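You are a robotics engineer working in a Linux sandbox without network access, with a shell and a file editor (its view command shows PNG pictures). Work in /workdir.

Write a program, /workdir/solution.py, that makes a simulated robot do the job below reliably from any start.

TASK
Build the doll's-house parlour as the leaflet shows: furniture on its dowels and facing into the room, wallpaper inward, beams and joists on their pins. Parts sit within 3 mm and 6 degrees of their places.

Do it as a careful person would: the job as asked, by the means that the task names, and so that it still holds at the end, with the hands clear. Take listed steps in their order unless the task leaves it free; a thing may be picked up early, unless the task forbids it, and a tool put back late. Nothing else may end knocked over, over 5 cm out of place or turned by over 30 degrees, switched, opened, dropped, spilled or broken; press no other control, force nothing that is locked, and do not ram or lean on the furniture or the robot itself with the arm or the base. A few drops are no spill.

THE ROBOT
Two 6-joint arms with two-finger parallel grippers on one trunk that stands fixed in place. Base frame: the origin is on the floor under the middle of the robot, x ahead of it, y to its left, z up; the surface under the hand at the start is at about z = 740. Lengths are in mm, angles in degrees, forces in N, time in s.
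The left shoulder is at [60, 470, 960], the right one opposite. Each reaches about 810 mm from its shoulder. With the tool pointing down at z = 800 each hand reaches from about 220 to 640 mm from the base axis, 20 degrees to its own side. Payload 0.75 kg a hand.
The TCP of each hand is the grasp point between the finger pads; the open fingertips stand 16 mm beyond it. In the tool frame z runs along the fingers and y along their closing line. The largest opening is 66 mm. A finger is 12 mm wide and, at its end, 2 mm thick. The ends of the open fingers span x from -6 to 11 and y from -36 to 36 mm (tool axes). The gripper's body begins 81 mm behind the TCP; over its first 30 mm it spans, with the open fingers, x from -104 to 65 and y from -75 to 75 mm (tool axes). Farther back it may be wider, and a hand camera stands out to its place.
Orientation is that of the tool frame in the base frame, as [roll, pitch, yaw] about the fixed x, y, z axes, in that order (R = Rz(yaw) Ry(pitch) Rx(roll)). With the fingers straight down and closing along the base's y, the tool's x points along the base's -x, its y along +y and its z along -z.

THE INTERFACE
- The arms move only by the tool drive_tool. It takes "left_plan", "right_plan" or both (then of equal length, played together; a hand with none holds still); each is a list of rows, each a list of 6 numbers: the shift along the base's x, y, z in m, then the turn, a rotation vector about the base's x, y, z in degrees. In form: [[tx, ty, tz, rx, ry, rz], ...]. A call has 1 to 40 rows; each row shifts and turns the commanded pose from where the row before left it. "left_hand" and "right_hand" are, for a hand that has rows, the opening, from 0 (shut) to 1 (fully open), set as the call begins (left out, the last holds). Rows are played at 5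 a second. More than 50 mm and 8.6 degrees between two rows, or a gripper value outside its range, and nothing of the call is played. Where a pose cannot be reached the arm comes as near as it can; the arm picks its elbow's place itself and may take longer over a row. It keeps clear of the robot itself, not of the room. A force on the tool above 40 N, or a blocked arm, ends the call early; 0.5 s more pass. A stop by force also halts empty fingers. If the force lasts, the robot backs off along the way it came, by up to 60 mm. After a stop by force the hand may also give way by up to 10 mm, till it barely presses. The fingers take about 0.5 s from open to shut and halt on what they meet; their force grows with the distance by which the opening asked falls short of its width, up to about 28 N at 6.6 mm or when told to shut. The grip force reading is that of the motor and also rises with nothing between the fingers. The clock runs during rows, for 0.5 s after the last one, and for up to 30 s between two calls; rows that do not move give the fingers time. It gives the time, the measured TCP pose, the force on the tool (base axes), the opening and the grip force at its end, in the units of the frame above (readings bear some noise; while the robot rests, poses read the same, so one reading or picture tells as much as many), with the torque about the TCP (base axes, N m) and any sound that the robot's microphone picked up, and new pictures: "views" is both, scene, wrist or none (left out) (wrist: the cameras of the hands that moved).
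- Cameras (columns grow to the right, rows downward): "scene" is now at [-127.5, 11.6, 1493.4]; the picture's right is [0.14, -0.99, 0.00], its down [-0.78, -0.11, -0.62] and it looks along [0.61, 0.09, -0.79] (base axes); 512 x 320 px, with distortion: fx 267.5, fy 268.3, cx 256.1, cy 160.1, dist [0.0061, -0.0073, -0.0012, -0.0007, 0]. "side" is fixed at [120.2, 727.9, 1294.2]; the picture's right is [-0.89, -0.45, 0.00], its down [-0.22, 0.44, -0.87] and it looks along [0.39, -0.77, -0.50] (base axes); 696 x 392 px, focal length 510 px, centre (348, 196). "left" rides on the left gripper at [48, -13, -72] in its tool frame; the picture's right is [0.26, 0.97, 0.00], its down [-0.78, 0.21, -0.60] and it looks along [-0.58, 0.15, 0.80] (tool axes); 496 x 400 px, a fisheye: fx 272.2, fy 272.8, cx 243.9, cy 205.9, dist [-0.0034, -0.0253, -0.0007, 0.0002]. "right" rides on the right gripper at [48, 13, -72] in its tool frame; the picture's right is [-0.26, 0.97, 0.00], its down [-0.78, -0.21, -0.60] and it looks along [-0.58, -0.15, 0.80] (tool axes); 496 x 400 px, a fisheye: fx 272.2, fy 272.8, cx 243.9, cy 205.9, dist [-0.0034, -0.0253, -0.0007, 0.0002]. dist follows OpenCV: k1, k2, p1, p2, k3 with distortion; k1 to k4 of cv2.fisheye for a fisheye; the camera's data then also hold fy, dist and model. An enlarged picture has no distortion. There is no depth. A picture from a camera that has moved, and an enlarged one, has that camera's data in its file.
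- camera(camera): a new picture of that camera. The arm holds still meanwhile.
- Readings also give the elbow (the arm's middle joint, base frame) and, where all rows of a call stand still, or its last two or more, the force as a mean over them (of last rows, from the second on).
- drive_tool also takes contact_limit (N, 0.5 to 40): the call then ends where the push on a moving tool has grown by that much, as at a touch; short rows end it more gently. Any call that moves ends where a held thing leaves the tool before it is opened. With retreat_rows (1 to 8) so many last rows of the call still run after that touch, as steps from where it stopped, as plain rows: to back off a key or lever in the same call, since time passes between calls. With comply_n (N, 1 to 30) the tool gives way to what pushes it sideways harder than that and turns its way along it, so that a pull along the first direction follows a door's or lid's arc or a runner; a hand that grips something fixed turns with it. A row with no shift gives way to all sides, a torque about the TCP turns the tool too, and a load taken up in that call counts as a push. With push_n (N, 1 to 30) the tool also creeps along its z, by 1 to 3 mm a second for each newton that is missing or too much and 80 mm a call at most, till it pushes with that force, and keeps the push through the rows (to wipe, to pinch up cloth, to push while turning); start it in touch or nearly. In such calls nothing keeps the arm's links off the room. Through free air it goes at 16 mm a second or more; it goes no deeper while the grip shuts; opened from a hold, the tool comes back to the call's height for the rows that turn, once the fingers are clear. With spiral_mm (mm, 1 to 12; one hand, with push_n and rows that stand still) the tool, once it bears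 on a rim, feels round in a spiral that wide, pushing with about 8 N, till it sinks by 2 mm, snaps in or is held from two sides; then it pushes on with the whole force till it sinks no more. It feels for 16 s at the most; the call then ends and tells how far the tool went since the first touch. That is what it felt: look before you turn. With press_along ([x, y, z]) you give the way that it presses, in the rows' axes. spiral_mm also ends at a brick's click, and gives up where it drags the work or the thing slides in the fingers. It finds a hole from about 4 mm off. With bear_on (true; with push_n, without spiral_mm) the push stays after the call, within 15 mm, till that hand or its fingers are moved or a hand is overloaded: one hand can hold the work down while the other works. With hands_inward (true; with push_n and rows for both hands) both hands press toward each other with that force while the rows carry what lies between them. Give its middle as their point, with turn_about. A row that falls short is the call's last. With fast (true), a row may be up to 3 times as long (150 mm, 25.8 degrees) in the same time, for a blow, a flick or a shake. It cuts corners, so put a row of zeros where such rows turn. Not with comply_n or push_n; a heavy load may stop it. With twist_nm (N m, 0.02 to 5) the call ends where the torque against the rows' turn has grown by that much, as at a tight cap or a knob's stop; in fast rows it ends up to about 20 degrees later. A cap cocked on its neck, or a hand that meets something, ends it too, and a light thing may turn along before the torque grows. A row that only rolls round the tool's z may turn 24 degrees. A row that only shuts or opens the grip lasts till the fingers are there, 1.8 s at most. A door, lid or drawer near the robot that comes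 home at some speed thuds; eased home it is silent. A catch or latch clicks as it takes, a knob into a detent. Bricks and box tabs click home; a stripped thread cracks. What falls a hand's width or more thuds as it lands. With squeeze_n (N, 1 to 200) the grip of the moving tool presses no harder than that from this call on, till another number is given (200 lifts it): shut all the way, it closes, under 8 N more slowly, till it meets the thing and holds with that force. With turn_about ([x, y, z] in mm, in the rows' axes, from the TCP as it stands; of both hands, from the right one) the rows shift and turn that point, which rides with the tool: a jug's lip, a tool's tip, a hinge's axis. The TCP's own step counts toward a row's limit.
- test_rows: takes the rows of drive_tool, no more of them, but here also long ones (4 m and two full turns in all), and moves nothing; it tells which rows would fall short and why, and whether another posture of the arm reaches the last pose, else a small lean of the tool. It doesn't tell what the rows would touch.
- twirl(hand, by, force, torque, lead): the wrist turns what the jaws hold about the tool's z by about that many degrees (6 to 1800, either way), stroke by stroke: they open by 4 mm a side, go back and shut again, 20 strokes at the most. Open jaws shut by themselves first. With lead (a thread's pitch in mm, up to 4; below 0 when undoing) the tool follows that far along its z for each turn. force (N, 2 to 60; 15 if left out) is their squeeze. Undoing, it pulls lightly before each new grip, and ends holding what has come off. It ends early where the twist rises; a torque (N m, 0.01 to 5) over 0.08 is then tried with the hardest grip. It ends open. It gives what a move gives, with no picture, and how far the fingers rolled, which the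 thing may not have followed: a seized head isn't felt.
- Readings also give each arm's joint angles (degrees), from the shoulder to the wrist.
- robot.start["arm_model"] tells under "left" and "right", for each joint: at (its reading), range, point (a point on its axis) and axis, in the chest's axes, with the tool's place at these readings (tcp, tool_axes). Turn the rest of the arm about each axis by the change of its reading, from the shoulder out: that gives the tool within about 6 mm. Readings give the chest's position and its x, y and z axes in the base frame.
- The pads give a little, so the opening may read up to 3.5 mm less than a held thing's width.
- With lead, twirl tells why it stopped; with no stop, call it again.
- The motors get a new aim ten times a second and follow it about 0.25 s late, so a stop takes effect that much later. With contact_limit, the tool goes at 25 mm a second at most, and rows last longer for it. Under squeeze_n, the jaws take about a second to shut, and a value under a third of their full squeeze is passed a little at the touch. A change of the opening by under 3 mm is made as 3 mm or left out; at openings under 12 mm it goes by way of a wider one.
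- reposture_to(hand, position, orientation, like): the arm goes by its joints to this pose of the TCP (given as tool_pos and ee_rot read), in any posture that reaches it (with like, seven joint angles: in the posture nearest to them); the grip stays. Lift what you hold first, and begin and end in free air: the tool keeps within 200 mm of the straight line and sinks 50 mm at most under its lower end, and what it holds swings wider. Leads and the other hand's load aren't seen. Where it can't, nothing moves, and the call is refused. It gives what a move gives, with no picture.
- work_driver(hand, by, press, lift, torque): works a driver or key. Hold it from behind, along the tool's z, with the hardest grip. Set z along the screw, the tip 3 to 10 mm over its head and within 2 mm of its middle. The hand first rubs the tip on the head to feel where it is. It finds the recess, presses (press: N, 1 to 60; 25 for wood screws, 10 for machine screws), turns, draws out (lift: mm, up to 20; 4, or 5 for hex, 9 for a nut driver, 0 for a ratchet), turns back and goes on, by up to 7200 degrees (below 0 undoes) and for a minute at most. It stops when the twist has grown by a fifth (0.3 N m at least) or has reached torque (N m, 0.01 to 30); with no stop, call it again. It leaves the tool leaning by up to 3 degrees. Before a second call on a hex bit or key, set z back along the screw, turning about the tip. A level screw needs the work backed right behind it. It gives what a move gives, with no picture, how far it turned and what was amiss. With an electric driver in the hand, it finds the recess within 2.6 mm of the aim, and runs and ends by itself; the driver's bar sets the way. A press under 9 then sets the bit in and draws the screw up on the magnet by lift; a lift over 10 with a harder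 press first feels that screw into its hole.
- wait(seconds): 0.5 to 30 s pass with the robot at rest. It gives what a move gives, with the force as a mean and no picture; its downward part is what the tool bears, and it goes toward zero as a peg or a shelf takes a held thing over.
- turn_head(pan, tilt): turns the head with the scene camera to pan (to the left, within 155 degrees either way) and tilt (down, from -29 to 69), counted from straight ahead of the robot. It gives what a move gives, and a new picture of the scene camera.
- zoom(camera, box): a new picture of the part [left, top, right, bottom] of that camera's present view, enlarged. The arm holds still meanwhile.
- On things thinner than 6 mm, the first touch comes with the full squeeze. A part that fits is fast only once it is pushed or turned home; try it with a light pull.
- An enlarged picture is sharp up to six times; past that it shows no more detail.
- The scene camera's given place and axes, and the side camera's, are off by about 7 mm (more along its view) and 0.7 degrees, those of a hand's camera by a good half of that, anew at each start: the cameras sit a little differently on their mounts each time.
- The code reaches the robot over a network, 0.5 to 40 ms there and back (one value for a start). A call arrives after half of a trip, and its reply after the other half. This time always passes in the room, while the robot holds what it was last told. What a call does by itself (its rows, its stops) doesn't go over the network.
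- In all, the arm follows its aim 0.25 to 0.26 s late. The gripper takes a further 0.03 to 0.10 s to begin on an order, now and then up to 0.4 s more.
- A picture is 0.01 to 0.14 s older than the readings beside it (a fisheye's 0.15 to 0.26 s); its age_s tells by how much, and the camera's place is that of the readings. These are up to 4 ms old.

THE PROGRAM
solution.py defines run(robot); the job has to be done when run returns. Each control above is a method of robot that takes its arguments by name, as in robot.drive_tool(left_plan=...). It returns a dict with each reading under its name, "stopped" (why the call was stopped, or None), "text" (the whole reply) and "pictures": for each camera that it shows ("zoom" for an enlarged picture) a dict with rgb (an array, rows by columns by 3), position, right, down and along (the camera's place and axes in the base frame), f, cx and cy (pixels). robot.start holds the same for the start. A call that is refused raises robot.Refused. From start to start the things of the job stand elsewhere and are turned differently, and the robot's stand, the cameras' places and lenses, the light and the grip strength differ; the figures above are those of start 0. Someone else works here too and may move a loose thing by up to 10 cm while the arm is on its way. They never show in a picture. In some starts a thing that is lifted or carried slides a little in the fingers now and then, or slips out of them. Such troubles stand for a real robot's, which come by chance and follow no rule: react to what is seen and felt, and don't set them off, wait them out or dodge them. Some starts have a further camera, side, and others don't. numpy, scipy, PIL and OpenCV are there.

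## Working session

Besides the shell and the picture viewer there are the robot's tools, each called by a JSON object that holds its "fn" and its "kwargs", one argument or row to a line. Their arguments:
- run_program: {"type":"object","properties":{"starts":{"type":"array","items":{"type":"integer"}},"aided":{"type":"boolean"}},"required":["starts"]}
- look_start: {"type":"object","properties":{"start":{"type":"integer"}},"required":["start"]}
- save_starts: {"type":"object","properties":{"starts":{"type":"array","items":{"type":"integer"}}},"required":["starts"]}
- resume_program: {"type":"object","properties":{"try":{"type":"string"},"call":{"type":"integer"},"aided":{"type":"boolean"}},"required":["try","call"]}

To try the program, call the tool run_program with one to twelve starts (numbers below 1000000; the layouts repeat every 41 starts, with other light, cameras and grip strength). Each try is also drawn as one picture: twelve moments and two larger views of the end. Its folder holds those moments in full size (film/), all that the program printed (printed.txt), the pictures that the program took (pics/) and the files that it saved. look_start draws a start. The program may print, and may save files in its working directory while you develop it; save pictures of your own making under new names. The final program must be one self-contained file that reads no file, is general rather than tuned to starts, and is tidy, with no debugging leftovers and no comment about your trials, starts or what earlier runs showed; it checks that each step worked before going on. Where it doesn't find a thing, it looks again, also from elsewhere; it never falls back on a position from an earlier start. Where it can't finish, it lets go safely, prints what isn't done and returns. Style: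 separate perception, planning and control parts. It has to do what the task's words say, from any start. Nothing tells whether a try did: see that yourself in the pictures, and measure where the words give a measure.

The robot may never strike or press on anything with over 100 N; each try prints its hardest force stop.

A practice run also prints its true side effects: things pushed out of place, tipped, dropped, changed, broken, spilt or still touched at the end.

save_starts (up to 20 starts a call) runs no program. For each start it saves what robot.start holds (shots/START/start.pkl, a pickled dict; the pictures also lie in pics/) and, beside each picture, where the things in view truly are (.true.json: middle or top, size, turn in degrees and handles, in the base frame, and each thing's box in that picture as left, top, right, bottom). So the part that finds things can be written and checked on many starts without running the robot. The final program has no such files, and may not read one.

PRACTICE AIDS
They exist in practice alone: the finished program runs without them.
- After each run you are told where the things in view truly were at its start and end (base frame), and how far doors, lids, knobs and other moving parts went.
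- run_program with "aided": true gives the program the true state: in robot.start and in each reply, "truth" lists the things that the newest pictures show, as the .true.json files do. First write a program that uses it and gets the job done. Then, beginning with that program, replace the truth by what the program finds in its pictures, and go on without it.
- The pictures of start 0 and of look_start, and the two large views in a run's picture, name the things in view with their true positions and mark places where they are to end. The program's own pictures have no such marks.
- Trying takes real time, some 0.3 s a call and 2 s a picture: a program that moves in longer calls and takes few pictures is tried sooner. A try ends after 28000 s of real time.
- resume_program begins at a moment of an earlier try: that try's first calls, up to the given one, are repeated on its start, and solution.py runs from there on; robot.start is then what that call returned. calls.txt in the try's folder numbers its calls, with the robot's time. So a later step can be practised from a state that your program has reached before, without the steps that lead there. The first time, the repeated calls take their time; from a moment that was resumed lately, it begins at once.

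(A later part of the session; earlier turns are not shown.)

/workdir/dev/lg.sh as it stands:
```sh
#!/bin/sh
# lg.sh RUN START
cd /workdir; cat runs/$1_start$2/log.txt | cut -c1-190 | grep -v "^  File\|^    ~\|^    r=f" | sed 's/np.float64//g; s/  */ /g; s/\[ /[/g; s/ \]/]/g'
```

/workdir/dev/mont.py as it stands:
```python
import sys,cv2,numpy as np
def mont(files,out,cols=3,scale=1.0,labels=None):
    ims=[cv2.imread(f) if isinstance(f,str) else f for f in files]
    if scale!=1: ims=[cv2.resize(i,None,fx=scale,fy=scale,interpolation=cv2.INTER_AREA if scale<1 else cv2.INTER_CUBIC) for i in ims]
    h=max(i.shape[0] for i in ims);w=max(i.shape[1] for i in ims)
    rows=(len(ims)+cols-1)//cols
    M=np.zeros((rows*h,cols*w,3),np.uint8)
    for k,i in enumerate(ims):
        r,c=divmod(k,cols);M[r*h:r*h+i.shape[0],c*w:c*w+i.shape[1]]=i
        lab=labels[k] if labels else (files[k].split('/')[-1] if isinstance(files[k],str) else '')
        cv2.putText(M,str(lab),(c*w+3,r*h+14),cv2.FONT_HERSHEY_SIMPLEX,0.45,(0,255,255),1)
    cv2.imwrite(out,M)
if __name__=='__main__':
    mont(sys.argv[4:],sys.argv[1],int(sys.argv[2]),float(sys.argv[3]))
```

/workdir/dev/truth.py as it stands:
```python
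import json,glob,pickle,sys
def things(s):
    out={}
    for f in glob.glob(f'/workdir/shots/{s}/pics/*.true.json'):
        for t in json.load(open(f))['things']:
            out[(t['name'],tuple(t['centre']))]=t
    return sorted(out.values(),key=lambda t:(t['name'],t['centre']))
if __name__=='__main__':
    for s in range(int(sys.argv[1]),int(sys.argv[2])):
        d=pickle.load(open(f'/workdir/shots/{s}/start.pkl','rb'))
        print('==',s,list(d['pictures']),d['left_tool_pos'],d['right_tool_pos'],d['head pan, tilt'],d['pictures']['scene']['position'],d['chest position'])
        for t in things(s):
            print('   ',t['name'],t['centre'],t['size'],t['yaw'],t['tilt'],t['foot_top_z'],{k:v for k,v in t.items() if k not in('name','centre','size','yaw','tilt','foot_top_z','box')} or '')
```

```bash
cd /workdir; dev/lg.sh 037 50 | grep -n "PART\|FITTED\|PRINT\|ENGAGE\|LOWER\|GONE\|rec[0-9]\|SLID" | cut -c1-150; ls runs/037_start50; ls runs/037_start50/ov | head -50; cat runs/037_start50/printed.txt | tail -20
```

```text
36:PART fireplace c28 cpu 38 wall 160
101: ENGAGE fireplace True [-0.35 0.38 -0.16 0.12 0.16 0.22] e0 c77
104: LOWER fireplace True [-0.21 -0.13 -0.18 -0.09 0.2 0.27] c81
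109: FITTED fireplace [-0.27 -0.24 -0.11] lean 0.2 t 165 c86
111:PART dresser c90 cpu 54 wall 292
162: ENGAGE dresser True [-1.09 0.41 0.89 0.2 0.18 0.14] e0 c132
165: LOWER dresser True [-0.25 0.26 -0.5 0.53 0.48 -0.02] c136
169: FITTED dresser [-0.12 0.18 -0.43] lean 0.0 t 263 c141
171:PART clock c145 cpu 69 wall 400
189: rec1 clock ABSENT
191: rec2 clock ABSENT
192:PRINT At the clock: the clock does not show in the right hand
196:PART clock c163 cpu 74 wall 436
201: rec3 clock BAD ABSENT
203: rec4 clock BAD ABSENT
204:PRINT At the clock: the clock does not show in the right hand
207:PART clock c169 cpu 76 wall 444
212: rec5 clock BAD ABSENT
214: rec6 clock BAD ABSENT
215:PRINT At the clock: the clock does not show in the right hand
218:PART clock c175 cpu 79 wall 453
229: rec7 clock ABSENT
230:PRINT At the clock: the clock is not where it was
236:PART clock c201 cpu 89 wall 494
261: ENGAGE clock True [-0.31 -0.68 0.35 -0.27 0.02 -0.] e0 c224
264: LOWER clock True [0.03 -0.3 0.08 0.1 -0.33 0.1] c228
268: FITTED clock [0.02 -0.12 -0.27] lean 0.1 t 392 c233
270:PART table c237 cpu 96 wall 551
297: ENGAGE table True [-0.44 0.4 2.35 -0.01 0.12 -0.02] e0 c261
300: LOWER table True [-0.46 0.44 -0.01 0.46 -0.31 -0.04] c265
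304: FITTED table [-0.54 0.16 -0.17] lean 0.5 t 451 c270
306:PART armchair c274 cpu 102 wall 609
336: ENGAGE armchair True [-0.27 -0.26 1.65 -0.1 0.04 -0.08] e0 c297
339: LOWER armchair True [0.5 0.42 0.17 -0.14 -0.18 -0.05] c301
343: FITTED armchair [0.41 0.24 0.11] lean 0.5 t 507 c306
349:SLIDE MAT 86.0 c315
376:SLID c347
378:PART post c351 cpu 109 wall 769
390: rec8 post faint
410: ENGAGE post True [-0.72 -0.45 6.69 -0.03 0.23 -0.06] e0 c374
413: LOWER post True [0.21 0.71 0.44 0.89 0.31 -0.58] c378
417: FITTED post [-0.32 0.74 -0.88] lean 0.0 t 637 c383
419:PART post c387 cpu 121 wall 861
466: ENGAGE post True [0.03 -1.85 3.77 -0.33 0.25 -0.17] e0 c428
469: LOWER post True [0.16 0.15 -0.73 0.32 0.16 -0.55] c432
473: FITTED post [-0.25 0.21 -0.51] lean 0.2 t 734 c437
475:PART post c441 cpu 136 wall 966
507: ENGAGE post True [-0.94 1.11 6.5 0.26 0.11 -0.09] e0 c465
510: LOWER post True [-0.21 0.32 0.81 -0.11 0.39 0.07] c469
514: FITTED post [-0.59 0.46 0.38] lean 0.3 t 796 c474
516:PART post c478 cpu 151 wall 1050
540: ENGAGE post True [0.08 0.2 5.77 0.04 -0.13 -0.35] e0 c500
543: LOWER post True [0.27 0.37 0.4 0.46 -0.16 2.24] c504
547: FITTED post [0.28 -0.13 0.13] lean 0.1 t 852 c509
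549:PART long wall c513 cpu 161 wall 1122
584: ENGAGE long wall True [-1.38 1.12 103.58 0.32 0.42 -0.14] e40 c536
597: LOWER long wall True [0.25 0.56 40.98 0.17 0.39 0.14] c548
603: FITTED long wall [0.17 0.37 -0.08] lean 0.0 t 915 c553
605:PART window wall c557 cpu 177 wall 1216
625: rec9 window wall BAD 
626: SLIDE window wall tool axes [-1.15 0.09 3.58 -0.09 5.88 0.26] down [-0.49 -0. 0.87] c571
631: rec10 window wall BAD 
640: ENGAGE window wall True [-1.46 1.35 103.65 0.31 0.34 -0.08] e0 c583
653: LOWER window wall True [-1.04 0.1 -0.26 0.23 0.8 -0.31] c597
658: FITTED window wall [-0.1 0.23 -0.18] lean 0.2 t 995 c602
660:PART door wall c606 cpu 188 wall 1315
700: rec11 door wall BAD 
710: ENGAGE door wall True [-2.68 -2.76 105.33 -0.4 0.53 -0.28] e0 c642
725: LOWER door wall True [-0.6 0.8 -0.44 -0.13 0.16 0.38] c656
730: FITTED door wall [-0.56 0.33 -0.74] lean 0.2 t 1094 c661
732:PART beam c664 cpu 203 wall 1435
754: SLIDE beam tool axes [-0. -0.07 2.46 0.64 -4.13 1.3] down [-0.48 -0.53 0.7] c680
782: ENGAGE beam True [-0.33 1.01 6.13 0.51 0.32 0.23] e0 c701
790: LOWER beam True [0.62 -0.55 -1.68 0.53 -0.23 -0.17] c710
795: FITTED beam [0.04 0. -1.33] lean 1.0 t 1201 c715
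797: GONE [('post', array([65., -100., 72.]))]
798: rec12 post GONE ERR [-80.5 56.6 65.5] tilt 0/98 yaw 90/0
799: GONE [('post', array([65., -100., 72.]))]
800: rec13 post GONE ERR [-80.5 56.6 65.5] tilt 0/98 yaw 90/0
806: rec14 post ABSENT
814:PART post c732 cpu 228 wall 1593
816:PRINT At the post: no way to bring a post to its place
819:PART post c735 cpu 229 wall 1596
821:PRINT At the post: no way to bring a post to its place
824:PART post c738 cpu 230 wall 1598
826:PRINT At the post: no way to bring a post to its place
829:PART post c741 cpu 230 wall 1600
831:PRINT At the post: no way to bring a post to its place
834:PART post c744 cpu 231 wall 1603
836:PRINT At the post: no way to bring a post to its place
839:PART post c747 cpu 232 wall 1605
841:PRINT At the post: no way to bring a post to its place
844:PART post c750 cpu 232 wall 1608
846:PRINT At the post: no way to bring a post to its place
850:SLIDE MAT 0 c754
876:SLID c788
877:PRINT ['post', 'beam', 'joist', 'joist'] c788 cpu 234 wall 1714
calls.txt
film
film.png
log.txt
ov
pics
printed.txt
rec
solution.py
st
001.jpg
002.jpg
003.jpg
004.jpg
005.jpg
006.jpg
007.jpg
008.jpg
009.jpg
010.jpg
011.jpg
012.jpg
013.jpg
014.jpg
015.jpg
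016.jpg
017.jpg
018.jpg
019.jpg
020.jpg
021.jpg
022.jpg
023.jpg
024.jpg
025.jpg
026.jpg
027.jpg
028.jpg
029.jpg
030.jpg
031.jpg
032.jpg
033.jpg
034.jpg
035.jpg
036.jpg
037.jpg
038.jpg
039.jpg
040.jpg
041.jpg
042.jpg
043.jpg
044.jpg
045.jpg
046.jpg
047.jpg
048.jpg
049.jpg
050.jpg
At the clock: the clock does not show in the right hand
At the clock: the clock does not show in the right hand
At the clock: the clock does not show in the right hand
At the clock: the clock is not where it was
At the post: no way to bring a post to its place
At the post: no way to bring a post to its place
At the post: no way to bring a post to its place
At the post: no way to bring a post to its place
At the post: no way to bring a post to its place
At the post: no way to bring a post to its place
At the post: no way to bring a post to its place
['post', 'beam', 'joist', 'joist'] c788 cpu 234 wall 1714
```

```bash
cd /workdir; dev/lg.sh 037 50 | sed -n '171,236p;660,732p'; cat dev/rl.py; cat dev/spy.py
```

```text
PART clock c145 cpu 69 wall 400
 plan clock 12.1 ['r w19 at[0 0 43] tilt50 az38'] 1.1s
 look r [1.03 -0.21 0.21 0.24 -0.02 -0.27] sd [0.58 0.3 0.55 0.07 0.11 0.08]
 travel r err [-0.12 0.21 -0.35 0.08 -0.07 0.12] q [3. 23. 128. 122. 30. -146.] t 271 c148
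 fit#51 clock free d [0.1 -0.1 0. -0. 0.1 0.6] ('sh 0.78 b500', [131, 87]) at [-92.2 -352.2 -0.] lean 0.3 yaw -89.0 ERR [-0.3 -0.2 0.4] tilt 0/0 yaw -89/-90
 glide r by [13.1 8.8 -12.1] err [-1.8 1.5 -1.2 -0.1 0.4 0.1] F [0. -0. -1.] op 33.0
 fit#52 clock free d [0.2 0.2 -0. -0.1 0.3 -0.5] ('sh 0.71 b249', [139]) at [-92. -352. -0.1] lean 0.6 yaw -89.5 ERR [0.1 0.2 0.4] tilt 1/0 yaw -90/-90
 glide r by [9.4 5.7 -8.2] err [0.6 -0.4 0. 0.2 -0. -0.1] F [1. -0. -1.] op 33.0
 fit#53 clock free d [0.2 0.1 -0. 0.2 -0.3 0.9] ('sh 0.73 b281', [160]) at [-91.8 -351.9 -0.1] lean 0.3 yaw -88.6 ERR [0.1 0.1 0.4] tilt 0/0 yaw -89/-90
 open r 0 -> 17.6 grip 33.4 F [2. 0. -1.]
 open r 0 -> 17.6 grip 32.9 F [1. -0. 0.]
 closed right 18.7 17.6 c153
 glide r by [-2.4 -1.9 30.6] err [-0.5 -0.1 0.4 0.2 -0.1 -0.2] F [2. -1. -1.] op 17.6
 fit#54 clock held d [0.3 -0.2 0.8 0.2 -0.1 0.6] ('sh 0.72 b388', [122, 63]) at [-94.2 -354.8 31.4] lean 0.1 yaw -89.2 ERR [-0.4 0.1 -0.2] tilt 0/0 yaw -89/-90
 plan clock 8.1 ['r w19 at[0 0 43] tilt50 az38'] 0.0s
 fit clock [53. -63. 18.] c155
 travel r err [-2.01 1.79 0.06 0.03 0.14 0.15] q [34. 63. 42. 7. 26. -5.] t 286 c156
 fit#55 clock held d [0. 0. 0. 0. 0. 0.] ('sh 0.31 b-35', [43, 8]) at [50.7 -60.4 38.3] lean 0.3 yaw -89.8 ERR [-1.6 -1.8 -0.3] tilt 0/3 yaw -90/-52
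 rec1 clock ABSENT
 fit#56 clock held d [0. 0. 0. 0. 0. 0.] ('sh 0.29 b-63', [44, 7]) at [50.7 -60.4 38.3] lean 0.3 yaw -89.8 ERR [-1.6 -1.8 -0.3] tilt 0/3 yaw -90/-52
 rec2 clock ABSENT
PRINT At the clock: the clock does not show in the right hand
 KIT True moved [-0. 0.01 0.] at [-0.06 -0.15 -0.03] F 0 0 c158
RECOVER c158
 open l 62.8 -> 62.7 grip 0.0 F [-0. 0. -1.]
PART clock c163 cpu 74 wall 436
 plan clock 8.2 ['r w19 at[0 0 43] tilt50 az37'] 0.0s
 fit clock [53. -63. 18.] c163
 travel r err [-0.12 -1.51 -1.23 0.17 0.18 -0.23] q [34. 63. 42. 7. 26. -5.] t 299 c164
 fit#57 clock held d [0. 0. 0. 0. 0. 0.] ('sh 0.32 b-21', [42, 10]) at [53. -64.9 36.4] lean 0.1 yaw -90.2 ERR [-1.1 -1.1 -0.2] tilt 0/4 yaw -90/-53
 rec3 clock BAD ABSENT
 fit#58 clock held d [0. 0. 0. 0. 0. 0.] ('sh 0.29 b-69', [44, 9]) at [53. -64.9 36.4] lean 0.1 yaw -90.2 ERR [-1.1 -1.1 -0.2] tilt 0/4 yaw -90/-53
 rec4 clock BAD ABSENT
PRINT At the clock: the clock does not show in the right hand
 KIT True moved [-0.01 0.11 0.] at [-0.07 -0.03 -0.03] F 0 0 c166
RECOVER c166
PART clock c169 cpu 76 wall 444
 plan clock 8.3 ['r w19 at[0 0 43] tilt50 az37'] 0.0s
 fit clock [53. -63. 18.] c169
 travel r err [1.57 -1.1 1.31 -0.07 -0.1 -0.01] q [34. 63. 41. 7. 27. -5.] t 303 c170
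 fit#59 clock held d [0. 0. 0. 0. 0. 0.] ('sh 0.32 b-27', [41, 12]) at [54.6 -63.9 38.8] lean 0.1 yaw -90.1 ERR [-1.6 -2. 0.2] tilt 0/4 yaw -90/-53
 rec5 clock BAD ABSENT
 fit#60 clock held d [0. 0. 0. 0. 0. 0.] ('sh 0.28 b-66', [40, 7]) at [54.6 -63.9 38.8] lean 0.1 yaw -90.1 ERR [-1.6 -2. 0.2] tilt 0/4 yaw -90/-53
 rec6 clock BAD ABSENT
PRINT At the clock: the clock does not show in the right hand
 KIT True moved [-0. 0.01 -0.] at [-0.07 -0.02 -0.03] F 0 0 c172
RECOVER c172
PART clock c175 cpu 79 wall 453
 LAY ASIDE clock c175
 travel r err [0.04 1.65 2.53 0.02 -0.29 -0.09] q [58. 58. 57. -41. 25. 56.] t 309 c176
 glide r by [-0. -1.7 -17.5] err [0.3 -1.6 -0.2 0. 0.2 -0.] F [0. -1. 0.] op 13.8
 open r 25.7 -> 25.9 grip 0.1 F [2. 4. -1.]
 glide r by [-21.8 -16.6 27.4] err [1.7 -2.8 0.5 0.1 0.2 -0.1] F [-1. -4. 0.] op 25.9
RECOVER c180
 open r 35.9 -> 35.8 grip 0.0 F [0. -0. 0.]
 plan clock 12.4 ['r w24 at[0 0 75] tilt50 az34'] 0.3s
 travel r err [2.29 -1.33 1.29 0.23 -0.29 -0.2] q [59. 49. 67. -48. 26. 65.] t 329 c188
 fit#61 clock free d [0. 0. 0. 0. 0. 0.] ('sh 0.32 b-22', [53]) at [-134.9 80. 0.] lean 0.1 yaw -90.0 ERR [1. 2.1 0.5] tilt 0/0 yaw -90/-53
 rec7 clock ABSENT
PRINT At the clock: the clock is not where it was
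 KIT True moved [0.08 0.03 0.01] at [0. 0.01 -0.02] F 0 0 c190
RECOVER c190
 open r 48.7 -> 48.6 grip 0.1 F [-1. 1. -0.]
 fit#62 clock free d [0.8 -0.8 0. -0.1 -0.1 -0.6] ('sh 0.80 b211', [87]) at [-136.5 78.4 0.] lean 0.1 yaw -53.0 ERR [-0.5 0.5 0.5] tilt 0/0 yaw -53/-53
 SEARCH clock (array([-136.5, 78.5, 42.5]), 'lean 0 yaw -53') c201
PART clock c201 cpu 89 wall 494
PART door wall c606 cpu 188 wall 1315
 plan door wall 6.7 ['l w4 at[-40 0 47] tilt71 az-90', 'r w4 at[0 0 99] tilt30 az-0'] 2.4s
 look l [-0.28 -0.47 -1.28 0.2 0.07 -0.03] sd [0.29 0.21 0.18 0.05 0.05 0.07]
 travel l err [0.44 0.13 0.21 0. -0.08 0.05] q [-11. 46. 100. 67. 80. -145.] t 1008 c609
 fit#155 door wall free d [2.1 0.6 0.6 0.5 -2.4 0.2] ('sh 0.76 b560', [106, 159]) at [-44.8 271.9 0.4] lean 3.1 yaw -90.1 ERR [-0.1 -0.4 0.1] tilt 3/3 yaw -90/-90
 glide l by [-0.6 -18.8 -5.8] err [0.1 0.4 0.4 0.1 -0.3 0.1] F [0. -0. -1.] op 17.9
 fit#156 door wall free d [-0.1 0.2 -0. 0. 0.1 -0.] ('sh 0.70 b153', [124]) at [-44.9 272.1 0.4] lean 3.1 yaw -90.1 ERR [-0.1 -0.2 0.1] tilt 3/3 yaw -90/-90
 glide l by [0.4 -13.1 -5.4] err [1.1 -0. 0.3 0.2 -0.1 0.1] F [-1. -0. 0.] op 17.9
 fit#157 door wall free d [0.1 -0.2 -0.1 -0.1 -0.1 -0.] ('sh 0.68 b138', [119]) at [-44.8 271.9 0.3] lean 3.1 yaw -90.1 ERR [-0.1 -0.3 0.] tilt 3/3 yaw -90/-90
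 open l 0 -> 2.9 grip 32.8 F [-1. 0. 0.]
 open l 0 -> 2.9 grip 32.9 F [-1. 0. -0.]
 closed left 4.0 2.9 c614
 glide l by [-0.1 3.8 29.4] err [-1. -0.2 -0.6 0.1 -0.1 -0.4] F [-0. 0. -1.] op 2.9
 fit#158 door wall held d [0.1 -0.3 0.3 0. -0.2 -0.2] ('sh 0.79 b707', [123, 174]) at [-46. 275.4 29.1] lean 3.4 yaw -90.7 ERR [-0.5 0.1 0.8] tilt 3/3 yaw -91/-91
 plan door wall 6.2 ['l w4 at[-41 0 47] tilt70 az-89', 'r w4 at[0 0 99] tilt30 az-0'] 1.7s
 travel l err [0.08 0.44 0.53 0.21 0.3 -0.02] q [64. 31. 79. -22. 40. -0.] t 1029 c618
 travel r err [-0.8 0.3 -0.26 -0.24 -0.24 -0.28] q [21. 26. 109. 87. 71. 28.] t 1034 c619
 look r [0.03 0.39 -0.95 -0.15 -0.11 0.06] sd [0.55 0.44 0.58 0.07 0.13 0.06]
 look l [1.02 -0.03 2.22 -0.13 -0.25 -0.04] sd [0.37 0.42 0.5 0.09 0.08 0.08]
 fit#159 door wall held d [0.2 0.3 -0.2 0.2 0.4 0.2] ('sh 0.73 b513', [109, 95, 64]) at [-137.8 -47.7 106.3] lean 45.4 yaw -55.6 ERR [-0.4 -0.4 0.] tilt 45/45 yaw -56/-56
 glide r by [-1.1 17.6 -1.7] err [-0.4 -0.5 -1. -0.2 0.1 -0.2] F [-1. -1. -1.] op 17.9
 look r [-0.1 -0.08 -0.16 -0.02 -0.04 0.02] sd [0.54 0.42 0.56 0.07 0.13 0.06]
 fit#160 door wall held d [-0. 0.7 -0.1 0.4 0.3 0.2] ('sh 0.75 b128', [78]) at [-137.7 -47.2 106.5] lean 45.8 yaw -55.4 ERR [0. -0.2 -0.1] tilt 46/45 yaw -55/-56
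 glide r by [-1.7 13.7 -3.3] err [0.4 -0.4 -0.3 0. 0.1 -0.1] F [-1. -0. -0.] op 17.9
 look r [-0.06 0.36 0. -0. -0.06 0.04] sd [0.53 0.39 0.56 0.07 0.13 0.06]
 fit#161 door wall held d [0.5 0.1 -0.8 0.2 0.1 -0.2] ('sh 0.76 b136', [85]) at [-137.2 -47.2 105.9] lean 46.0 yaw -55.6 ERR [0.4 -0.3 -0.8] tilt 46/45 yaw -56/-56
 open r 0 -> 2.9 grip 33.0 F [1. 0. 0.]
 open r 0 -> 2.9 grip 33.0 F [1. -0. -1.]
 closed right 4.0 2.9 c625
 open l 14.0 -> 13.8 grip 0.0 F [-0. 2. 0.]
 glide l by [-19.1 16.2 37.4] err [1. 0.9 0.4 -0.1 -0.2 0.1] F [-1. 2. -0.] op 13.8
 look r [-0.01 0.02 0.01 -0. -0.05 0.01] sd [0.54 0.48 0.55 0.07 0.14 0.07]
 look l [0.15 0.32 0.9 -0.09 -0.07 0.] sd [0.41 0.45 0.53 0.08 0.08 0.08]
 fit#162 door wall held d [0.1 -0.5 0. -0.5 -0.1 -0.2] ('sh 0.75 b504', [52, 131, 101]) at [-137.1 -47.8 106.2] lean 45.4 yaw -55.6 ERR [0.4 -0.5 -0.] tilt 45/45 yaw -56/-56
 plan door wall 1.2 ['r w4 at[0 0 98] tilt74 az102'] 1.3s
 fit door wall [0. -100. 18.] c630
 look r [-0.36 0.52 -0.95 0.05 0.09 -0.] sd [0.54 0.51 0.48 0.09 0.08 0.08]
 travel r err [1.81 -0.55 0.34 0.2 -0.33 0.1] q [46. 37. 53. -21. 70. -128.] t 1061 c633
 look r [-2.35 -0.9 -0.35 0.08 0.46 -0.13] sd [0.53 0.49 0.37 0.05 0.08 0.04]
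 fit#163 door wall held d [-2. 0.1 -0.3 -0. 1.5 -0.1] ('sh 0.77 b99', [64]) at [-2.8 -100.8 140.7] lean 1.6 yaw 179.9 ERR [-2.7 -1.3 -0.5] tilt 2/0 yaw 180/180
 rec11 door wall BAD 
 travel l err [-1.33 -3.72 -0.84 -0.18 0.14 -0.14] q [28. 44. 52. 53. 72. -22.] t 1066 c635
 look r [0.49 0.03 0.29 0.13 -0.08 0.06] sd [0.52 0.46 0.36 0.06 0.08 0.04]
 look l [1.39 0.4 -1.21 0.13 -0.07 0.17] sd [0.44 0.46 0.57 0.07 0.1 0.08]
 fit#164 door wall held d [3.1 0.6 0.2 0.3 -1.3 -0.1] ('sh 0.79 b463', [68, 17, 177]) at [0.8 -100.2 141.] lean 0.7 yaw 179.8 ERR [-0.4 0.1 -0.2] tilt 1/0 yaw 180/180
 glide r by [-1.3 1.2 -8.1] err [0.2 0.2 0.1 -0. 0. 0.2] F [2. 2. 1.] op 2.9
 look r [0.29 -0.05 -0.02 0.04 -0.01 0.02] sd [0.5 0.44 0.34 0.05 0.08 0.04]
 look l [0.18 -0.1 -0.2 0.01 0.03 0.02] sd [0.42 0.43 0.54 0.07 0.1 0.08]
 fit#165 door wall held d [-0.4 -0.2 -0.3 -0.1 0.2 -0.] ('sh 0.79 b448', [68, 8, 165]) at [0.1 -100. 132.7] lean 0.2 yaw -179.8 ERR [-0.2 -0. -0.5] tilt 0/0 yaw -180/-180
 glide r by [-0.4 -0.2 -6.8] err [-1.7 -2. -2.6 -0.4 0.5 -0.3] F [-4. -4. -3.] op 2.9
 ENGAGE door wall True [-2.68 -2.76 105.33 -0.4 0.53 -0.28] e0 c642
 glide r by [1.7 2. -8.1] err [0.1 -0.8 -0. -0. -0.1 -0.2] F [-0. -0. -1.] op 2.9
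 look r [0.06 0.15 -0.26 0.07 0.05 -0.] sd [0.48 0.42 0.34 0.05 0.08 0.04]
 look l [0.15 -0.12 -0.03 0. 0.02 0.01] sd [0.41 0.4 0.52 0.07 0.09 0.08]
 fit#166 door wall held d [-0.4 0. 0.1 0. 0.1 -0.] ('sh 0.77 b405', [72, 145]) at [-0.1 -100.5 115.1] lean 0.1 yaw 179.8 ERR [0.5 -0.7 -0.1] tilt 0/0 yaw 180/180
 glide r by [0.1 0.6 -14.] err [0.3 0.2 0.2 0.2 -0.2 -0.1] F [3. 3. -1.] op 2.9
 glide r by [-0.3 -0.2 -14.] err [-0.4 -0.1 -1.1 0. 0. 0.1] F [1. 0. -1.] op 2.9
 glide r by [0.4 0.1 -14.] err [-0.4 -0.1 0.2 -0. -0.1 0.2] F [3. 3. 0.] op 2.9
 glide r by [0.4 0.1 -14.] err [0. -1. -0. -0. -0.2 -0.1] F [1. -1. -1.] op 2.9
 glide r by [-0. 1. -14.] err [-0.6 -0.9 -0.6 -0.1 0.1 -0.1] F [0. -1. -1.] op 2.9
 glide r by [0.6 0.9 -14.] err [0.6 0.2 -0.1 -0. -0.1 0.1] F [2. 2. -0.] op 2.9
 glide r by [-0.6 -0.2 -11.7] err [-0. -0.3 -0.1 -0.1 -0.2 0.] F [-1. -0. 1.] op 2.9
 look r [0.09 1.32 -0.26 0.19 -0.01 0.01] sd [0.37 0.36 0.4 0.09 0.08 0.07]
 look l [-0.01 -0.09 0.17 0. 0. 0.04] sd [0.42 0.41 0.52 0.07 0.1 0.08]
 fit#167 door wall held d [-1.1 -0.3 -0.1 -0.2 0.4 0.3] ('sh 0.84 b329', [82, 73]) at [-0.6 -99.2 17.6] lean 0.2 yaw -179.6 ERR [0.1 0.7 -0.6] tilt 0/0 yaw -180/-180
 LOWER door wall True [-0.6 0.8 -0.44 -0.13 0.16 0.38] c656
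 open r 11.0 -> 10.9 grip 0.0 F [0. 1. -0.]
 glide r by [-18.7 -0. 34.8] err [0.5 -0.9 0.2 -0.3 -0.1 -0.1] F [0. 0. -1.] op 10.9
 look l [-0.01 -0.02 0.02 0.01 -0. 0.01] sd [0.4 0.39 0.5 0.06 0.09 0.07]
 fit#168 door wall free d [-0.6 0.3 -0.7 0.2 0.1 0.2] ('sh 0.84 b323', [81, 77]) at [-0.6 -99.7 17.3] lean 0.2 yaw -179.8 ERR [0.1 -0.1 -0.9] tilt 0/0 yaw -180/-180
 FITTED door wall [-0.56 0.33 -0.74] lean 0.2 t 1094 c661
 KIT True moved [-0. 0.01 -0.01] at [-85.35 -0.43 -0.06] F 0 0 c662
PART beam c664 cpu 203 wall 1435
from lib import *
def rec(run,start,n):
    d=pickle.load(open('/workdir/runs/%03d_start%d/rec/%03d.pkl'%(run,start,n),'rb'));steps=leaflet_steps()
    B=unpack(d['state'],None,steps);views=[]
    for v in d['views']:
        o=View.__new__(View);o.__dict__.update(v);o.rgb=np.float32(v['rgb'])
        o.masks=[Body('m',{'f':FINGER_MASKS,'p':PALM_MASKS,'l':LINK_MASKS}[a][k],T) for (a,k),T in v['masks']];views.append(o)
        if 'tint' not in v: o.tint=np.array([-.15,.12,.07]);o.balance(FIXTURES+B.world.parts+o.masks)
    return d,B,B.world.parts[d['index']],views
def tile(B,part,v,size=330,truth=None,g=0.55,marks=True):
    px=v.project(apply(part.pose,part.shape.points));px=np.clip(px,0,v.size);c=(px.min(0)+px.max(0))/2;h=max(np.ptp(px,axis=0).max()/2*1.25+10,40);k=size/(2*h)
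    M=np.array([[k,0,size/2-k*c[0]],[0,k,size/2-k*c[1]]])
    im=cv2.warpAffine((255*(v.rgb[...,::-1].clip(0,255)/255)**g).astype(np.uint8),M,(size,size),flags=cv2.INTER_CUBIC)
    o=B.eyes._outline(v,part)
    if len(o) and marks:
        o.search(4);pl,su=o.match(np.zeros(len(o)),0.8)
        for q,s in zip(o.pixels,su): cv2.circle(im,tuple(np.rint((M@np.r_[q,1])*4).astype(int)),3,(0,255,0) if s>0.08 else (0,0,255),-1,cv2.LINE_AA,2)
    return im
if __name__=='__main__':
    run,start=int(sys.argv[1]),int(sys.argv[2]);ims=[];labs=[]
    for n in map(int,sys.argv[3:]):
        d,B,p,views=rec(run,start,n);p.pose=d['after']
        for k in range(3):
            ims.append(tile(B,p,views[k]) if k<len(views) else np.zeros((330,330,3),np.uint8));labs.append('%d %s'%(n,(p.middle-d['truth']['centre']).round() if d['truth'] else '') if k==0 else '')
    mont(ims,'/workdir/v/a.png',6 if len(ims)>6 else 3,1,labs)

# ---------------- development aids ----------------
import sys,pickle,time,os,traceback
np.set_printoptions(precision=2,suppress=True,linewidth=190)
OVERLAYS=os.path.exists('/workdir/dev/overlays')
_log=open('log.txt','w');_S={'n':0,'t':0,'calls':0};os.makedirs('ov',exist_ok=True)
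def log(*a): print(*a,file=_log,flush=True)
KINDS={'fireplace':'fireplace','dresser':'dresser','clock':'clock','armchair':'armchair','table':'table','post':'post','long wall':'long wall','door':'door wall','window':'window wall','beam':'beam','joist':'joist'}
def _draw(view,outs):
    im=(255*(view.rgb[...,::-1].clip(0,255)/255)**.6).astype(np.uint8);im=cv2.resize(im,None,fx=1.5,fy=1.5,interpolation=cv2.INTER_CUBIC)
    for o in outs:
        if not len(o): continue
        o.search(4);pl,su=o.match(np.zeros(len(o)),0.8)
        for q,s in zip(o.pixels,su): cv2.circle(im,tuple(np.rint(((q+.5)*1.5-.5)*4).astype(int)),3,(0,255,0) if s>0.08 else (0,0,255),-1,cv2.LINE_AA,2)
    return im
def _safe(f,*a,**k):
    try: return f(*a,**k)
    except Exception: log('SPYERR',traceback.format_exc()[-300:])
def _wrap(cls,name,after=None,before=None):
    f=getattr(cls,name)
    def g(*a,**k):
        st=_safe(before,*a,**k) if before else None
        r=f(*a,**k)
        if after: _safe(after,r,st,*a,**k)
        return r
    setattr(cls,name,g)
def _call(r,st,s,control,**k):
    _S['t']=r.get('time',_S['t']);_S['calls']+=1;_S['last']=r
    x=[l for l in r['text'].split('\n') if not any(l.startswith(p) for p in('time','left_','right_','left joints','right joints','chest','head pan'))]
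    if control=='drive_tool' and any('pic' not in l for l in x): log('   TEXT',[l for l in x if 'pic' not in l])
_wrap(Link,'call',_call)
def _fh(r,st,s,h,*a,**k):
    d=gap(st,s.world.tool(h));sd=np.sqrt(np.diag(r.doubt))
    if np.abs(d[:3]).max()>1.2 or sd[:3].max()>.45: log('    look',h.name[0],d,'sd',sd)
_wrap(Eyes,'from_hand',_fh,lambda s,h,*a,**k:s.world.tool(h))
def _ms(f,st,s,part,views,guesses):
    _S['n']+=1;n=_S['n']
    log('   fit#%d'%n,part.name,'held' if part.holder else 'free','d',gap(st,part.pose).round(1),f and ('sh %.2f b%.0f'%(f.share,f.backing),np.round(f.counts).astype(int).tolist()),'at',part.pose[:3,3].round(1),'lean %.1f yaw %.1f'%(lean_of(part.pose),yaw_of(part.pose)),globals().get('tdesc',lambda p:'')(part))
    if not OVERLAYS: return
    ims=[_draw(v,[s.eyes._outline(v,part)]) for v in views];H=max(i.shape[0] for i in ims)
    cv2.imwrite('ov/%03d.jpg'%n,np.hstack([np.pad(i,((0,H-i.shape[0]),(0,0),(0,0))) for i in ims]),[1,88])
_wrap(Finder,'_fit_best',_ms,lambda s,part,*a,**k:part.pose)
_wrap(Mover,'travel',lambda r,st,s,h,T,*a,**k:log('  travel',h.name[0],'err',gap(T,s.world.tool(h)),'q',h.q.round(),'t %.0f c%d'%(_S['t'],_S['calls'])))
_wrap(Mover,'glide',lambda r,st,s,h,*T,**k:log('  glide',h.name[0],'by',gap(st,T[-1])[:3].round(1),'err',gap(T[-1],s.world.tool(h)).round(1),'F',_F(h),'op',h.opening),lambda s,h,*a,**k:s.world.tool(h))
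_wrap(Eyes,'follow_kit',lambda r,st,s:log('  KIT',r,'moved',gap(st,inverse(s.world.bench.pose))[[0,1,5]],'at',twist_of(inverse(s.world.bench.pose),np.zeros(3))[[0,1,5]],'F',*map(_F,s.world.hands),'c%d'%_S['calls']),lambda s:inverse(s.world.bench.pose))
_wrap(Slider,'slide',lambda r,st,s,d:log('SLID c%d'%_S['calls']),lambda s,d:(dump(),log('SLIDE MAT',d,'c%d'%_S['calls'])))
_wrap(Slider,'_take',lambda r,st,s,h:log(' took',gdesc(h),h.hand.opening,'c%d'%_S['calls']))
def _F(h): return np.round(_S['last'].get(h.name+'_contact_force',0))
_wrap(Handler,'_close_on',lambda r,st,s,p,h:log(' closed',h.hand.name,round(h.width,1),h.hand.opening,'c%d'%_S['calls']))
def gdesc(h,P=np.eye(4)):
    T=P@h.grasp;z=T[:3,2];return '%s w%.0f at%s tilt%.0f az%.0f'%(h.hand.name[0],h.width,apply(h.grasp,PAD).round().astype(int),np.degrees(np.arccos(-z[2])),np.degrees(np.arctan2(z[1],z[0])))
_wrap(Planner,'plan',lambda r,st,s,p,pl:log(' plan',p.name,r and '%.1f %s %s'%(r.cost,[gdesc(h,p.pose if k==0 else pl.pose) for k,h in enumerate(r.holds)],'' if r.place is pl else 'PARK %s'%r.place.pose[:3,3]),'%.1fs'%(time.time()-st)),lambda *a:time.time())
_wrap(Handler,'fit',lambda r,st,s,p,pl:log(' FITTED',p.name,(p.pose[:3,3]-pl.pose[:3,3]),'lean %.1f'%lean_of(p.pose),'t %.0f c%d'%(_S['t'],_S['calls'])),lambda s,p,pl:(dump(),log(' fit',p.name,pl.pose[:3,3],'c%d'%_S['calls'])))
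_wrap(Handler,'_engage',lambda r,st,s,p,L:log(' ENGAGE',p.name,r,gap(L.seat,p.pose),'e%d'%L.early,'c%d'%_S['calls']))
_wrap(Handler,'_lower',lambda r,st,s,p,L:log(' LOWER',p.name,r,gap(L.seat,p.pose),'c%d'%_S['calls']))
_wrap(Mover,'circle',lambda r,st,s,p,at,rad:log('  CIRCLE',rad,'from',st,'to',gap(at,p.pose)[:3]),lambda s,p,at,rad:gap(at,p.pose)[:3])
_wrap(Finder,'gone',lambda r,st,s,ps,v:r and log('  GONE',[(p.name,p.middle.round()) for p in r]))
_wrap(Finder,'search',lambda r,st,s,k,v:log(' SEARCH',k,r and (r.middle.round(1),'lean %.0f yaw %.0f'%(lean_of(r.pose),yaw_of(r.pose))),'c%d'%_S['calls']))
_wrap(Builder,'_fill',None,lambda s,pl,step,afresh:(dump(),log('PART',pl.kind,'c%d'%_S['calls'],'cpu %.0f wall %.0f'%(time.process_time(),time.time()-_T0))))
_wrap(Handler,'inspect',lambda r,st,s,p:log(' INSPECT',p.name,r.__dict__,p.pose[:3,3],'c%d'%_S['calls']))
_wrap(Builder,'_recover',None,lambda s:(dump(),log('RECOVER','c%d'%_S['calls'])))
_T0=time.time();_print=print
def print(*a,**k):
    _print(*a,**k)
    if 'file' not in k: _print('PRINT',*a,file=_log,flush=True)
    if 'file' not in k and sys.exc_info()[0] not in (None,Trouble): log(traceback.format_exc())
def truth_parts(truth):
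    w=min((t for t in truth if 'post' in t['name']),key=lambda t:t['centre'][1]);O=np.array([w['centre'][0]+145,w['centre'][1]-194,750.]);out=[]
    for t in truth:
        k=next(v for n,v in KINDS.items() if n in t['name']);R=turn(t['yaw']*Z)
        out.append(Part(k,pose(np.array(t['centre'])-O-R@SHAPES[k].middle,R)))
    return out

def dump():
    os.makedirs('st',exist_ok=True);pickle.dump(pack(_S['B'],_S['steps']),open('st/%d.pkl'%_S['calls'],'wb'))
def resumed(link,steps):
    if 'arm_model' in link.robot.start and link.robot.start.get('time',1)==0: return None
    run_,call=open('/workdir/dev/resume.txt').read().split();_S['calls']=int(call)
    return unpack(pickle.load(open('/workdir/runs/%s/st/%s.pkl'%(run_,call),'rb')),link,steps)
_ot=Mover.open_to
def _ot2(hand,opening,*a,**k):
    r=_ot(hand,opening,*a,**k);log('  open',hand.name[0],round(opening,1),'->',hand.opening,'grip',r[hand.name+'_gripper_force'],'F',_F(hand));return r
Mover.open_to=staticmethod(_ot2)
def _w(r,st,s,p,*a,**k):
    g=inverse(p.hold.grasp);d=gap(pose(apply(st,apply(inverse(st),PAD)),st[:3,:3]),pose(apply(g,apply(inverse(st),PAD)),g[:3,:3]))
    if np.linalg.norm(d[:3])>2.5 or np.linalg.norm(d[3:])>4: log('  SLIDE',p.name,'tool axes',d,'down',s.world.tool(p.holder)[2,:3]*-1,'c%d'%_S['calls'])
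_wrap(Handler,'watch',_w,lambda s,p,*a,**k:inverse(p.hold.grasp))
_wrap(Handler,'lay_aside',None,lambda s,p:(dump(),log(' LAY ASIDE',p.name,'c%d'%_S['calls'])))
```

View /workdir/runs/037_start50/film.png

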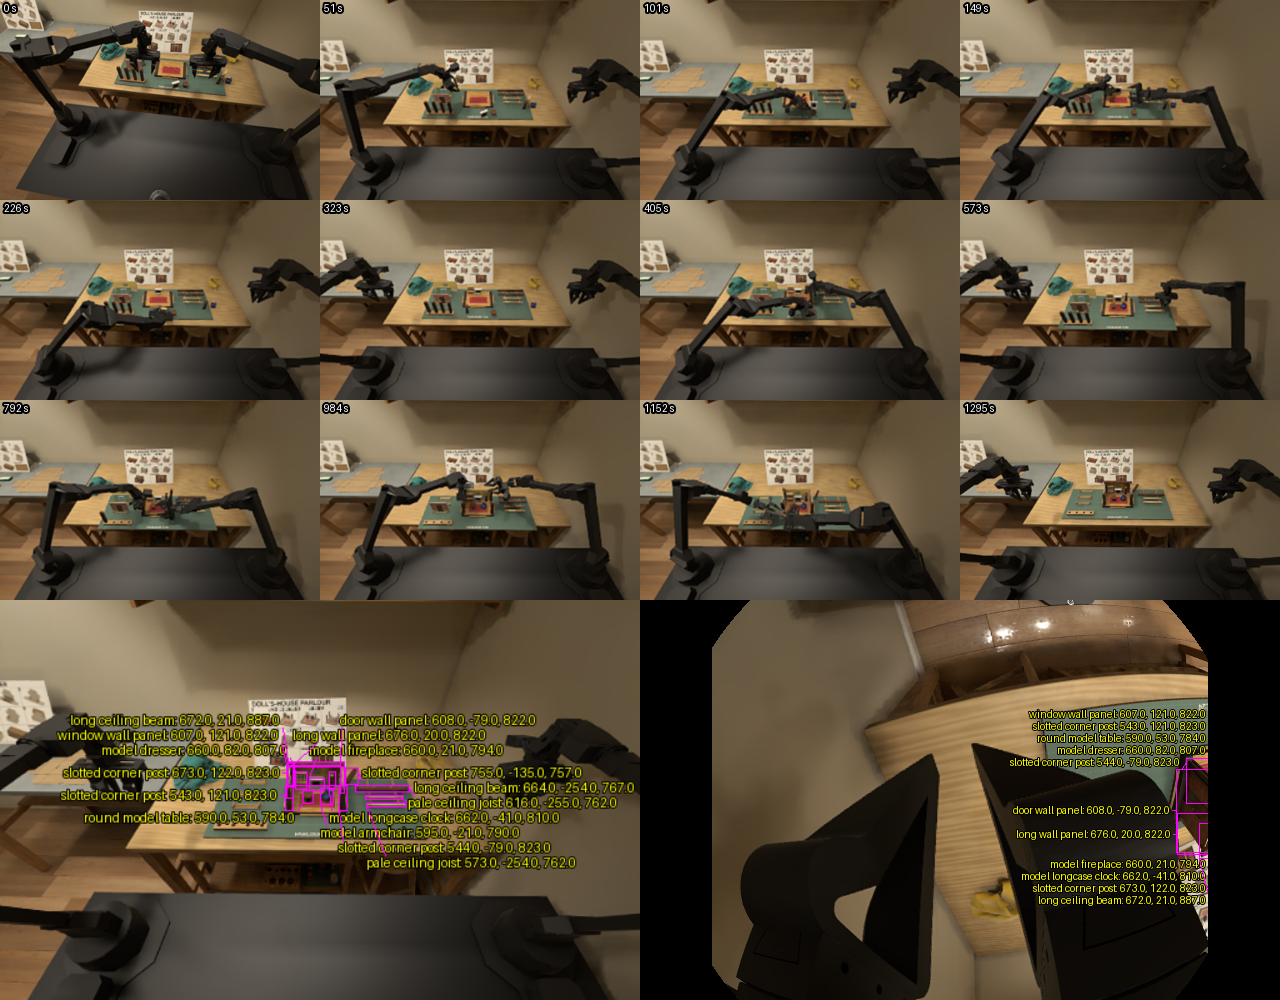

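```bash
cd /workdir; ls runs/037_start50/pics | wc -l; ls runs/037_start50/pics | tail -120 | grep png | tr '\n' ' '; cat dev/rec.py; cat dev/x6.py; cat dev/lib.py; sed -n '640,720p' runs/037_start50/calls.txt | cut -c1-100 | head -20
```

```text
1098
748_right.png 749_left.png 750_zoom.png 751_right.png 755_left.png 756_zoom.png 757_right.png 760_left.png 761_zoom.png 762_right.png 765_left.png 766_right.png 767_zoom.png 768_zoom.png 769_zoom.png 770_zoom.png 774_zoom.png 775_zoom.png 776_left.png 778_right.png 780_zoom.png 781_zoom.png 782_zoom.png 783_zoom.png 784_zoom.png 785_zoom.png 786_zoom.png 787_zoom.png 788_zoom.png 789_zoom.png 790_zoom.png 791_zoom.png 792_zoom.png 793_zoom.png 794_zoom.png 795_zoom.png 796_zoom.png 797_zoom.png 798_zoom.png 799_zoom.png 800_zoom.png 801_zoom.png 802_zoom.png 803_zoom.png 804_zoom.png 805_zoom.png 806_zoom.png 807_zoom.png 808_left.png 809_left.png 813_right.png 814_right.png 820_zoom.png 822_zoom.png 824_zoom.png 826_zoom.png 828_zoom.png 830_zoom.png 832_zoom.png 834_zoom.png 
# ---------------- records for offline tuning (with the truth, when aided) ----------------
os.makedirs('rec',exist_ok=True);_S['truth']={};_S['rec']=0;_S['learn']=[]
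def _kind(t): return next((v for n,v in KINDS.items() if n in t['name']),None)
def _tr(r,st,s,control,**k):
    for t in r.get('truth') or []:
        if 'O' not in _S: break
        _S['truth'].setdefault(_S['calls'],[]).append(t)
    if 'O' not in _S and r.get('truth'):
        if os.path.exists('/workdir/dev/origin.txt') and _S['calls']>12: _S['O']=np.loadtxt('/workdir/dev/origin.txt')
        c=[t for t in r['truth'] if 'clock' in t['name']]
        if c and _S['calls']<12: _S['O']=np.array([round((c[0]['centre'][0]+92)/10)*10,round((c[0]['centre'][1]+352)/10)*10,750.]);log('ORIGIN',_S['O'])
_wrap(Link,'call',_tr)
def true_of(part):
    bp=_S['B'].world.bench.pose;cen=lambda t:apply(bp,t['centre']-_S['O'])
    for c in range(_S['calls'],_S['calls']-3,-1):
        ts=[t for t in _S['truth'].get(c,[]) if _kind(t)==part.name]
        if ts:
            t=min(ts,key=lambda t:np.linalg.norm(cen(t)-part.middle))
            if np.linalg.norm(cen(t)-part.middle)<45 or c==_S['calls']-2: return dict(centre=cen(t),yaw=t['yaw'],tilt=t['tilt'],age=_S['calls']-c)
def tdesc(part):
    t=true_of(part)
    return '' if t is None else 'ERR %s tilt %.0f/%d yaw %.0f/%d'%((part.middle-t['centre']).round(1),lean_of(part.pose),t['tilt'],yaw_of(part.pose),t['yaw'])
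_MASKS={id(s):('f',k) for k,s in FINGER_MASKS.items()}|{id(s):('p',k) for k,s in PALM_MASKS.items()}|{id(s):('l',k) for k,s in LINK_MASKS.items()}
def _vd(v): return {**v.__dict__,'rgb':v.rgb.astype(np.uint8),'masks':[(_MASKS[id(m.shape)],m.pose) for m in v.masks]}
def _snap(part,views):
    d=pack(_S['B'],_S['steps']);d['head']={**d['head'],'rgb':None};d['lenses']=[l and {**l,'rgb':None} for l in d['lenses']]
    return pickle.dumps(dict(state=d,index=_S['B'].world.parts.index(part),views=[_vd(v) for v in views],call=_S['calls']))
def _save(st,part,**k):
    _S['rec']+=1;d=pickle.loads(st);d.update(k,after=part.pose,truth=true_of(part));pickle.dump(d,open('rec/%03d.pkl'%_S['rec'],'wb'));return _S['rec']
def _loc(r,st,s,p,views,doubt,rivals=(),flips=False):
    t=true_of(p);bad=t is not None and t['age']<2 and (np.linalg.norm(p.middle-t['centre'])>2.5 or abs(lean_of(p.pose)-t['tilt'])>3.5)
    if bad or not r.clear: log('   rec%d'%_save(st,p,what='locate',doubt=doubt,rivals=rivals,flips=flips),p.name,'BAD'*int(bad),'' if r.clear else 'ABSENT' if r.absent else 'faint')
_wrap(Finder,'locate',_loc,lambda s,p,views,*a,**k:_snap(p,views))
def _gn(r,st,s,ps,views):
    for p in r: log('   rec%d'%_save(_snap(p,views),p,what='gone'),p.name,'GONE',tdesc(p))
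_wrap(Finder,'gone',_gn)

def run(robot):
    steps=_S['steps']=leaflet_steps();B=None
    try:
        B=_S['B']=resumed(Link(robot),steps)
        if B is None: B=_S['B']=set_up(robot);B.prepare()
        elif not B.world.bench.pose[:3,3].any(): B.eyes.calibrate_head()
        B.build(steps)
    except Trouble as t: print('Stopped:',t)
    except Exception: log(traceback.format_exc());print('CRASH',traceback.format_exc()[-150:])
    if B: dump();B.withdraw()
    print([p.kind for s in steps for p in s if not p.part],'c%d cpu %.0f wall %.0f'%(_S['calls'],time.process_time(),time.time()-_T0))
import sys,glob,pickle,time,os,json
sys.path.insert(0,'/workdir/dev')
for _f in sorted(glob.glob('/workdir/src/*.py')): exec(compile(open(_f).read(),_f,'exec'))
exec(os.environ.get('SET',''))
from mont import mont
from truth import things
np.set_printoptions(precision=2,suppress=True,linewidth=170)
def origin(s):
    w=[t for t in things(s) if 'post' in t['name']]
    return pose((w[0]['centre'][0]+145,w[0]['centre'][1]-194,750))
def start(s): return pickle.load(open(f'/workdir/shots/{s}/start.pkl','rb'))
def draw(view,outs,scale=2):
    im=cv2.resize(view.rgb[...,::-1].clip(0,255).astype(np.uint8),None,fx=scale,fy=scale,interpolation=cv2.INTER_CUBIC)
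    for o in outs:
        if not len(o): continue
        o.search(4);pl,su=o.match(np.zeros(len(o)),0.8)
        for q,s in zip(o.pixels,su):
            cv2.circle(im,tuple(np.rint(((q+.5)*scale-.5)*4).astype(int)),3,(0,255,0) if s>0.08 else (0,0,255),-1,cv2.LINE_AA,2)
    return im
gam=lambda im:(255*(im/255.)**0.6).astype(np.uint8)
KINDS={'fireplace':'fireplace','dresser':'dresser','clock':'clock','armchair':'armchair','table':'table','post':'post','long wall':'long wall','door':'door wall','window':'window wall','beam':'beam','joist':'joist'}
def pointing(az,tilt,roll=0): return turn(az*Z)@turn(-tilt*Y)@np.diag([-1.,1,-1])@turn(roll*Z)
class FakeHand:
    def __init__(s,n):
        s.name,s.side,s.opening=n,SIDES[n],66;s.q=backward(s.side,pose((330,480*s.side,1040),pointing(0,0)))
def fake_world(s):
    K=origin(s);w=World(K,[FakeHand(n) for n in SIDES])
    for t in things(s):
        k=next(v for n,v in KINDS.items() if n in t['name']);R=turn(t['yaw']*Z)
        w.parts.append(Part(k,pose(np.array(t['centre'])-K[:3,3]-R@SHAPES[k].middle,R)))
    return w
def gdesc(h,P=np.eye(4)):
    T=P@h.grasp;z=T[:3,2];return '%s w%.0f at%s tilt%.0f az%.0f'%(h.hand.name[0],h.width,apply(h.grasp,PAD).round().astype(int),np.degrees(np.arccos(-z[2])),np.degrees(np.arctan2(z[1],z[0])))
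exec(open('/workdir/dev/state.py').read())
def load(run,call=None):
    run=glob.glob('/workdir/runs/%03d_*'%run)[0];call=call or max(int(f[:-4]) for f in os.listdir(run+'/st'));steps=leaflet_steps()
    return unpack(pickle.load(open('%s/st/%d.pkl'%(run,call),'rb')),None,steps),steps
640 1069.1 s zoom
641 1069.2 s camera
642 1072.4 s drive_tool
643 1074.0 s drive_tool
644 1074.0 s camera
645 1074.1 s zoom
646 1074.2 s camera
647 1076.7 s drive_tool
648 1078.5 s drive_tool
649 1080.2 s drive_tool
650 1081.9 s drive_tool
651 1083.7 s drive_tool
652 1085.4 s drive_tool
653 1087.5 s drive_tool
654 1087.5 s camera
655 1087.6 s zoom
656 1087.7 s camera
657 1089.4 s drive_tool
658 1091.1 s drive_tool
659 1093.9 s drive_tool
```

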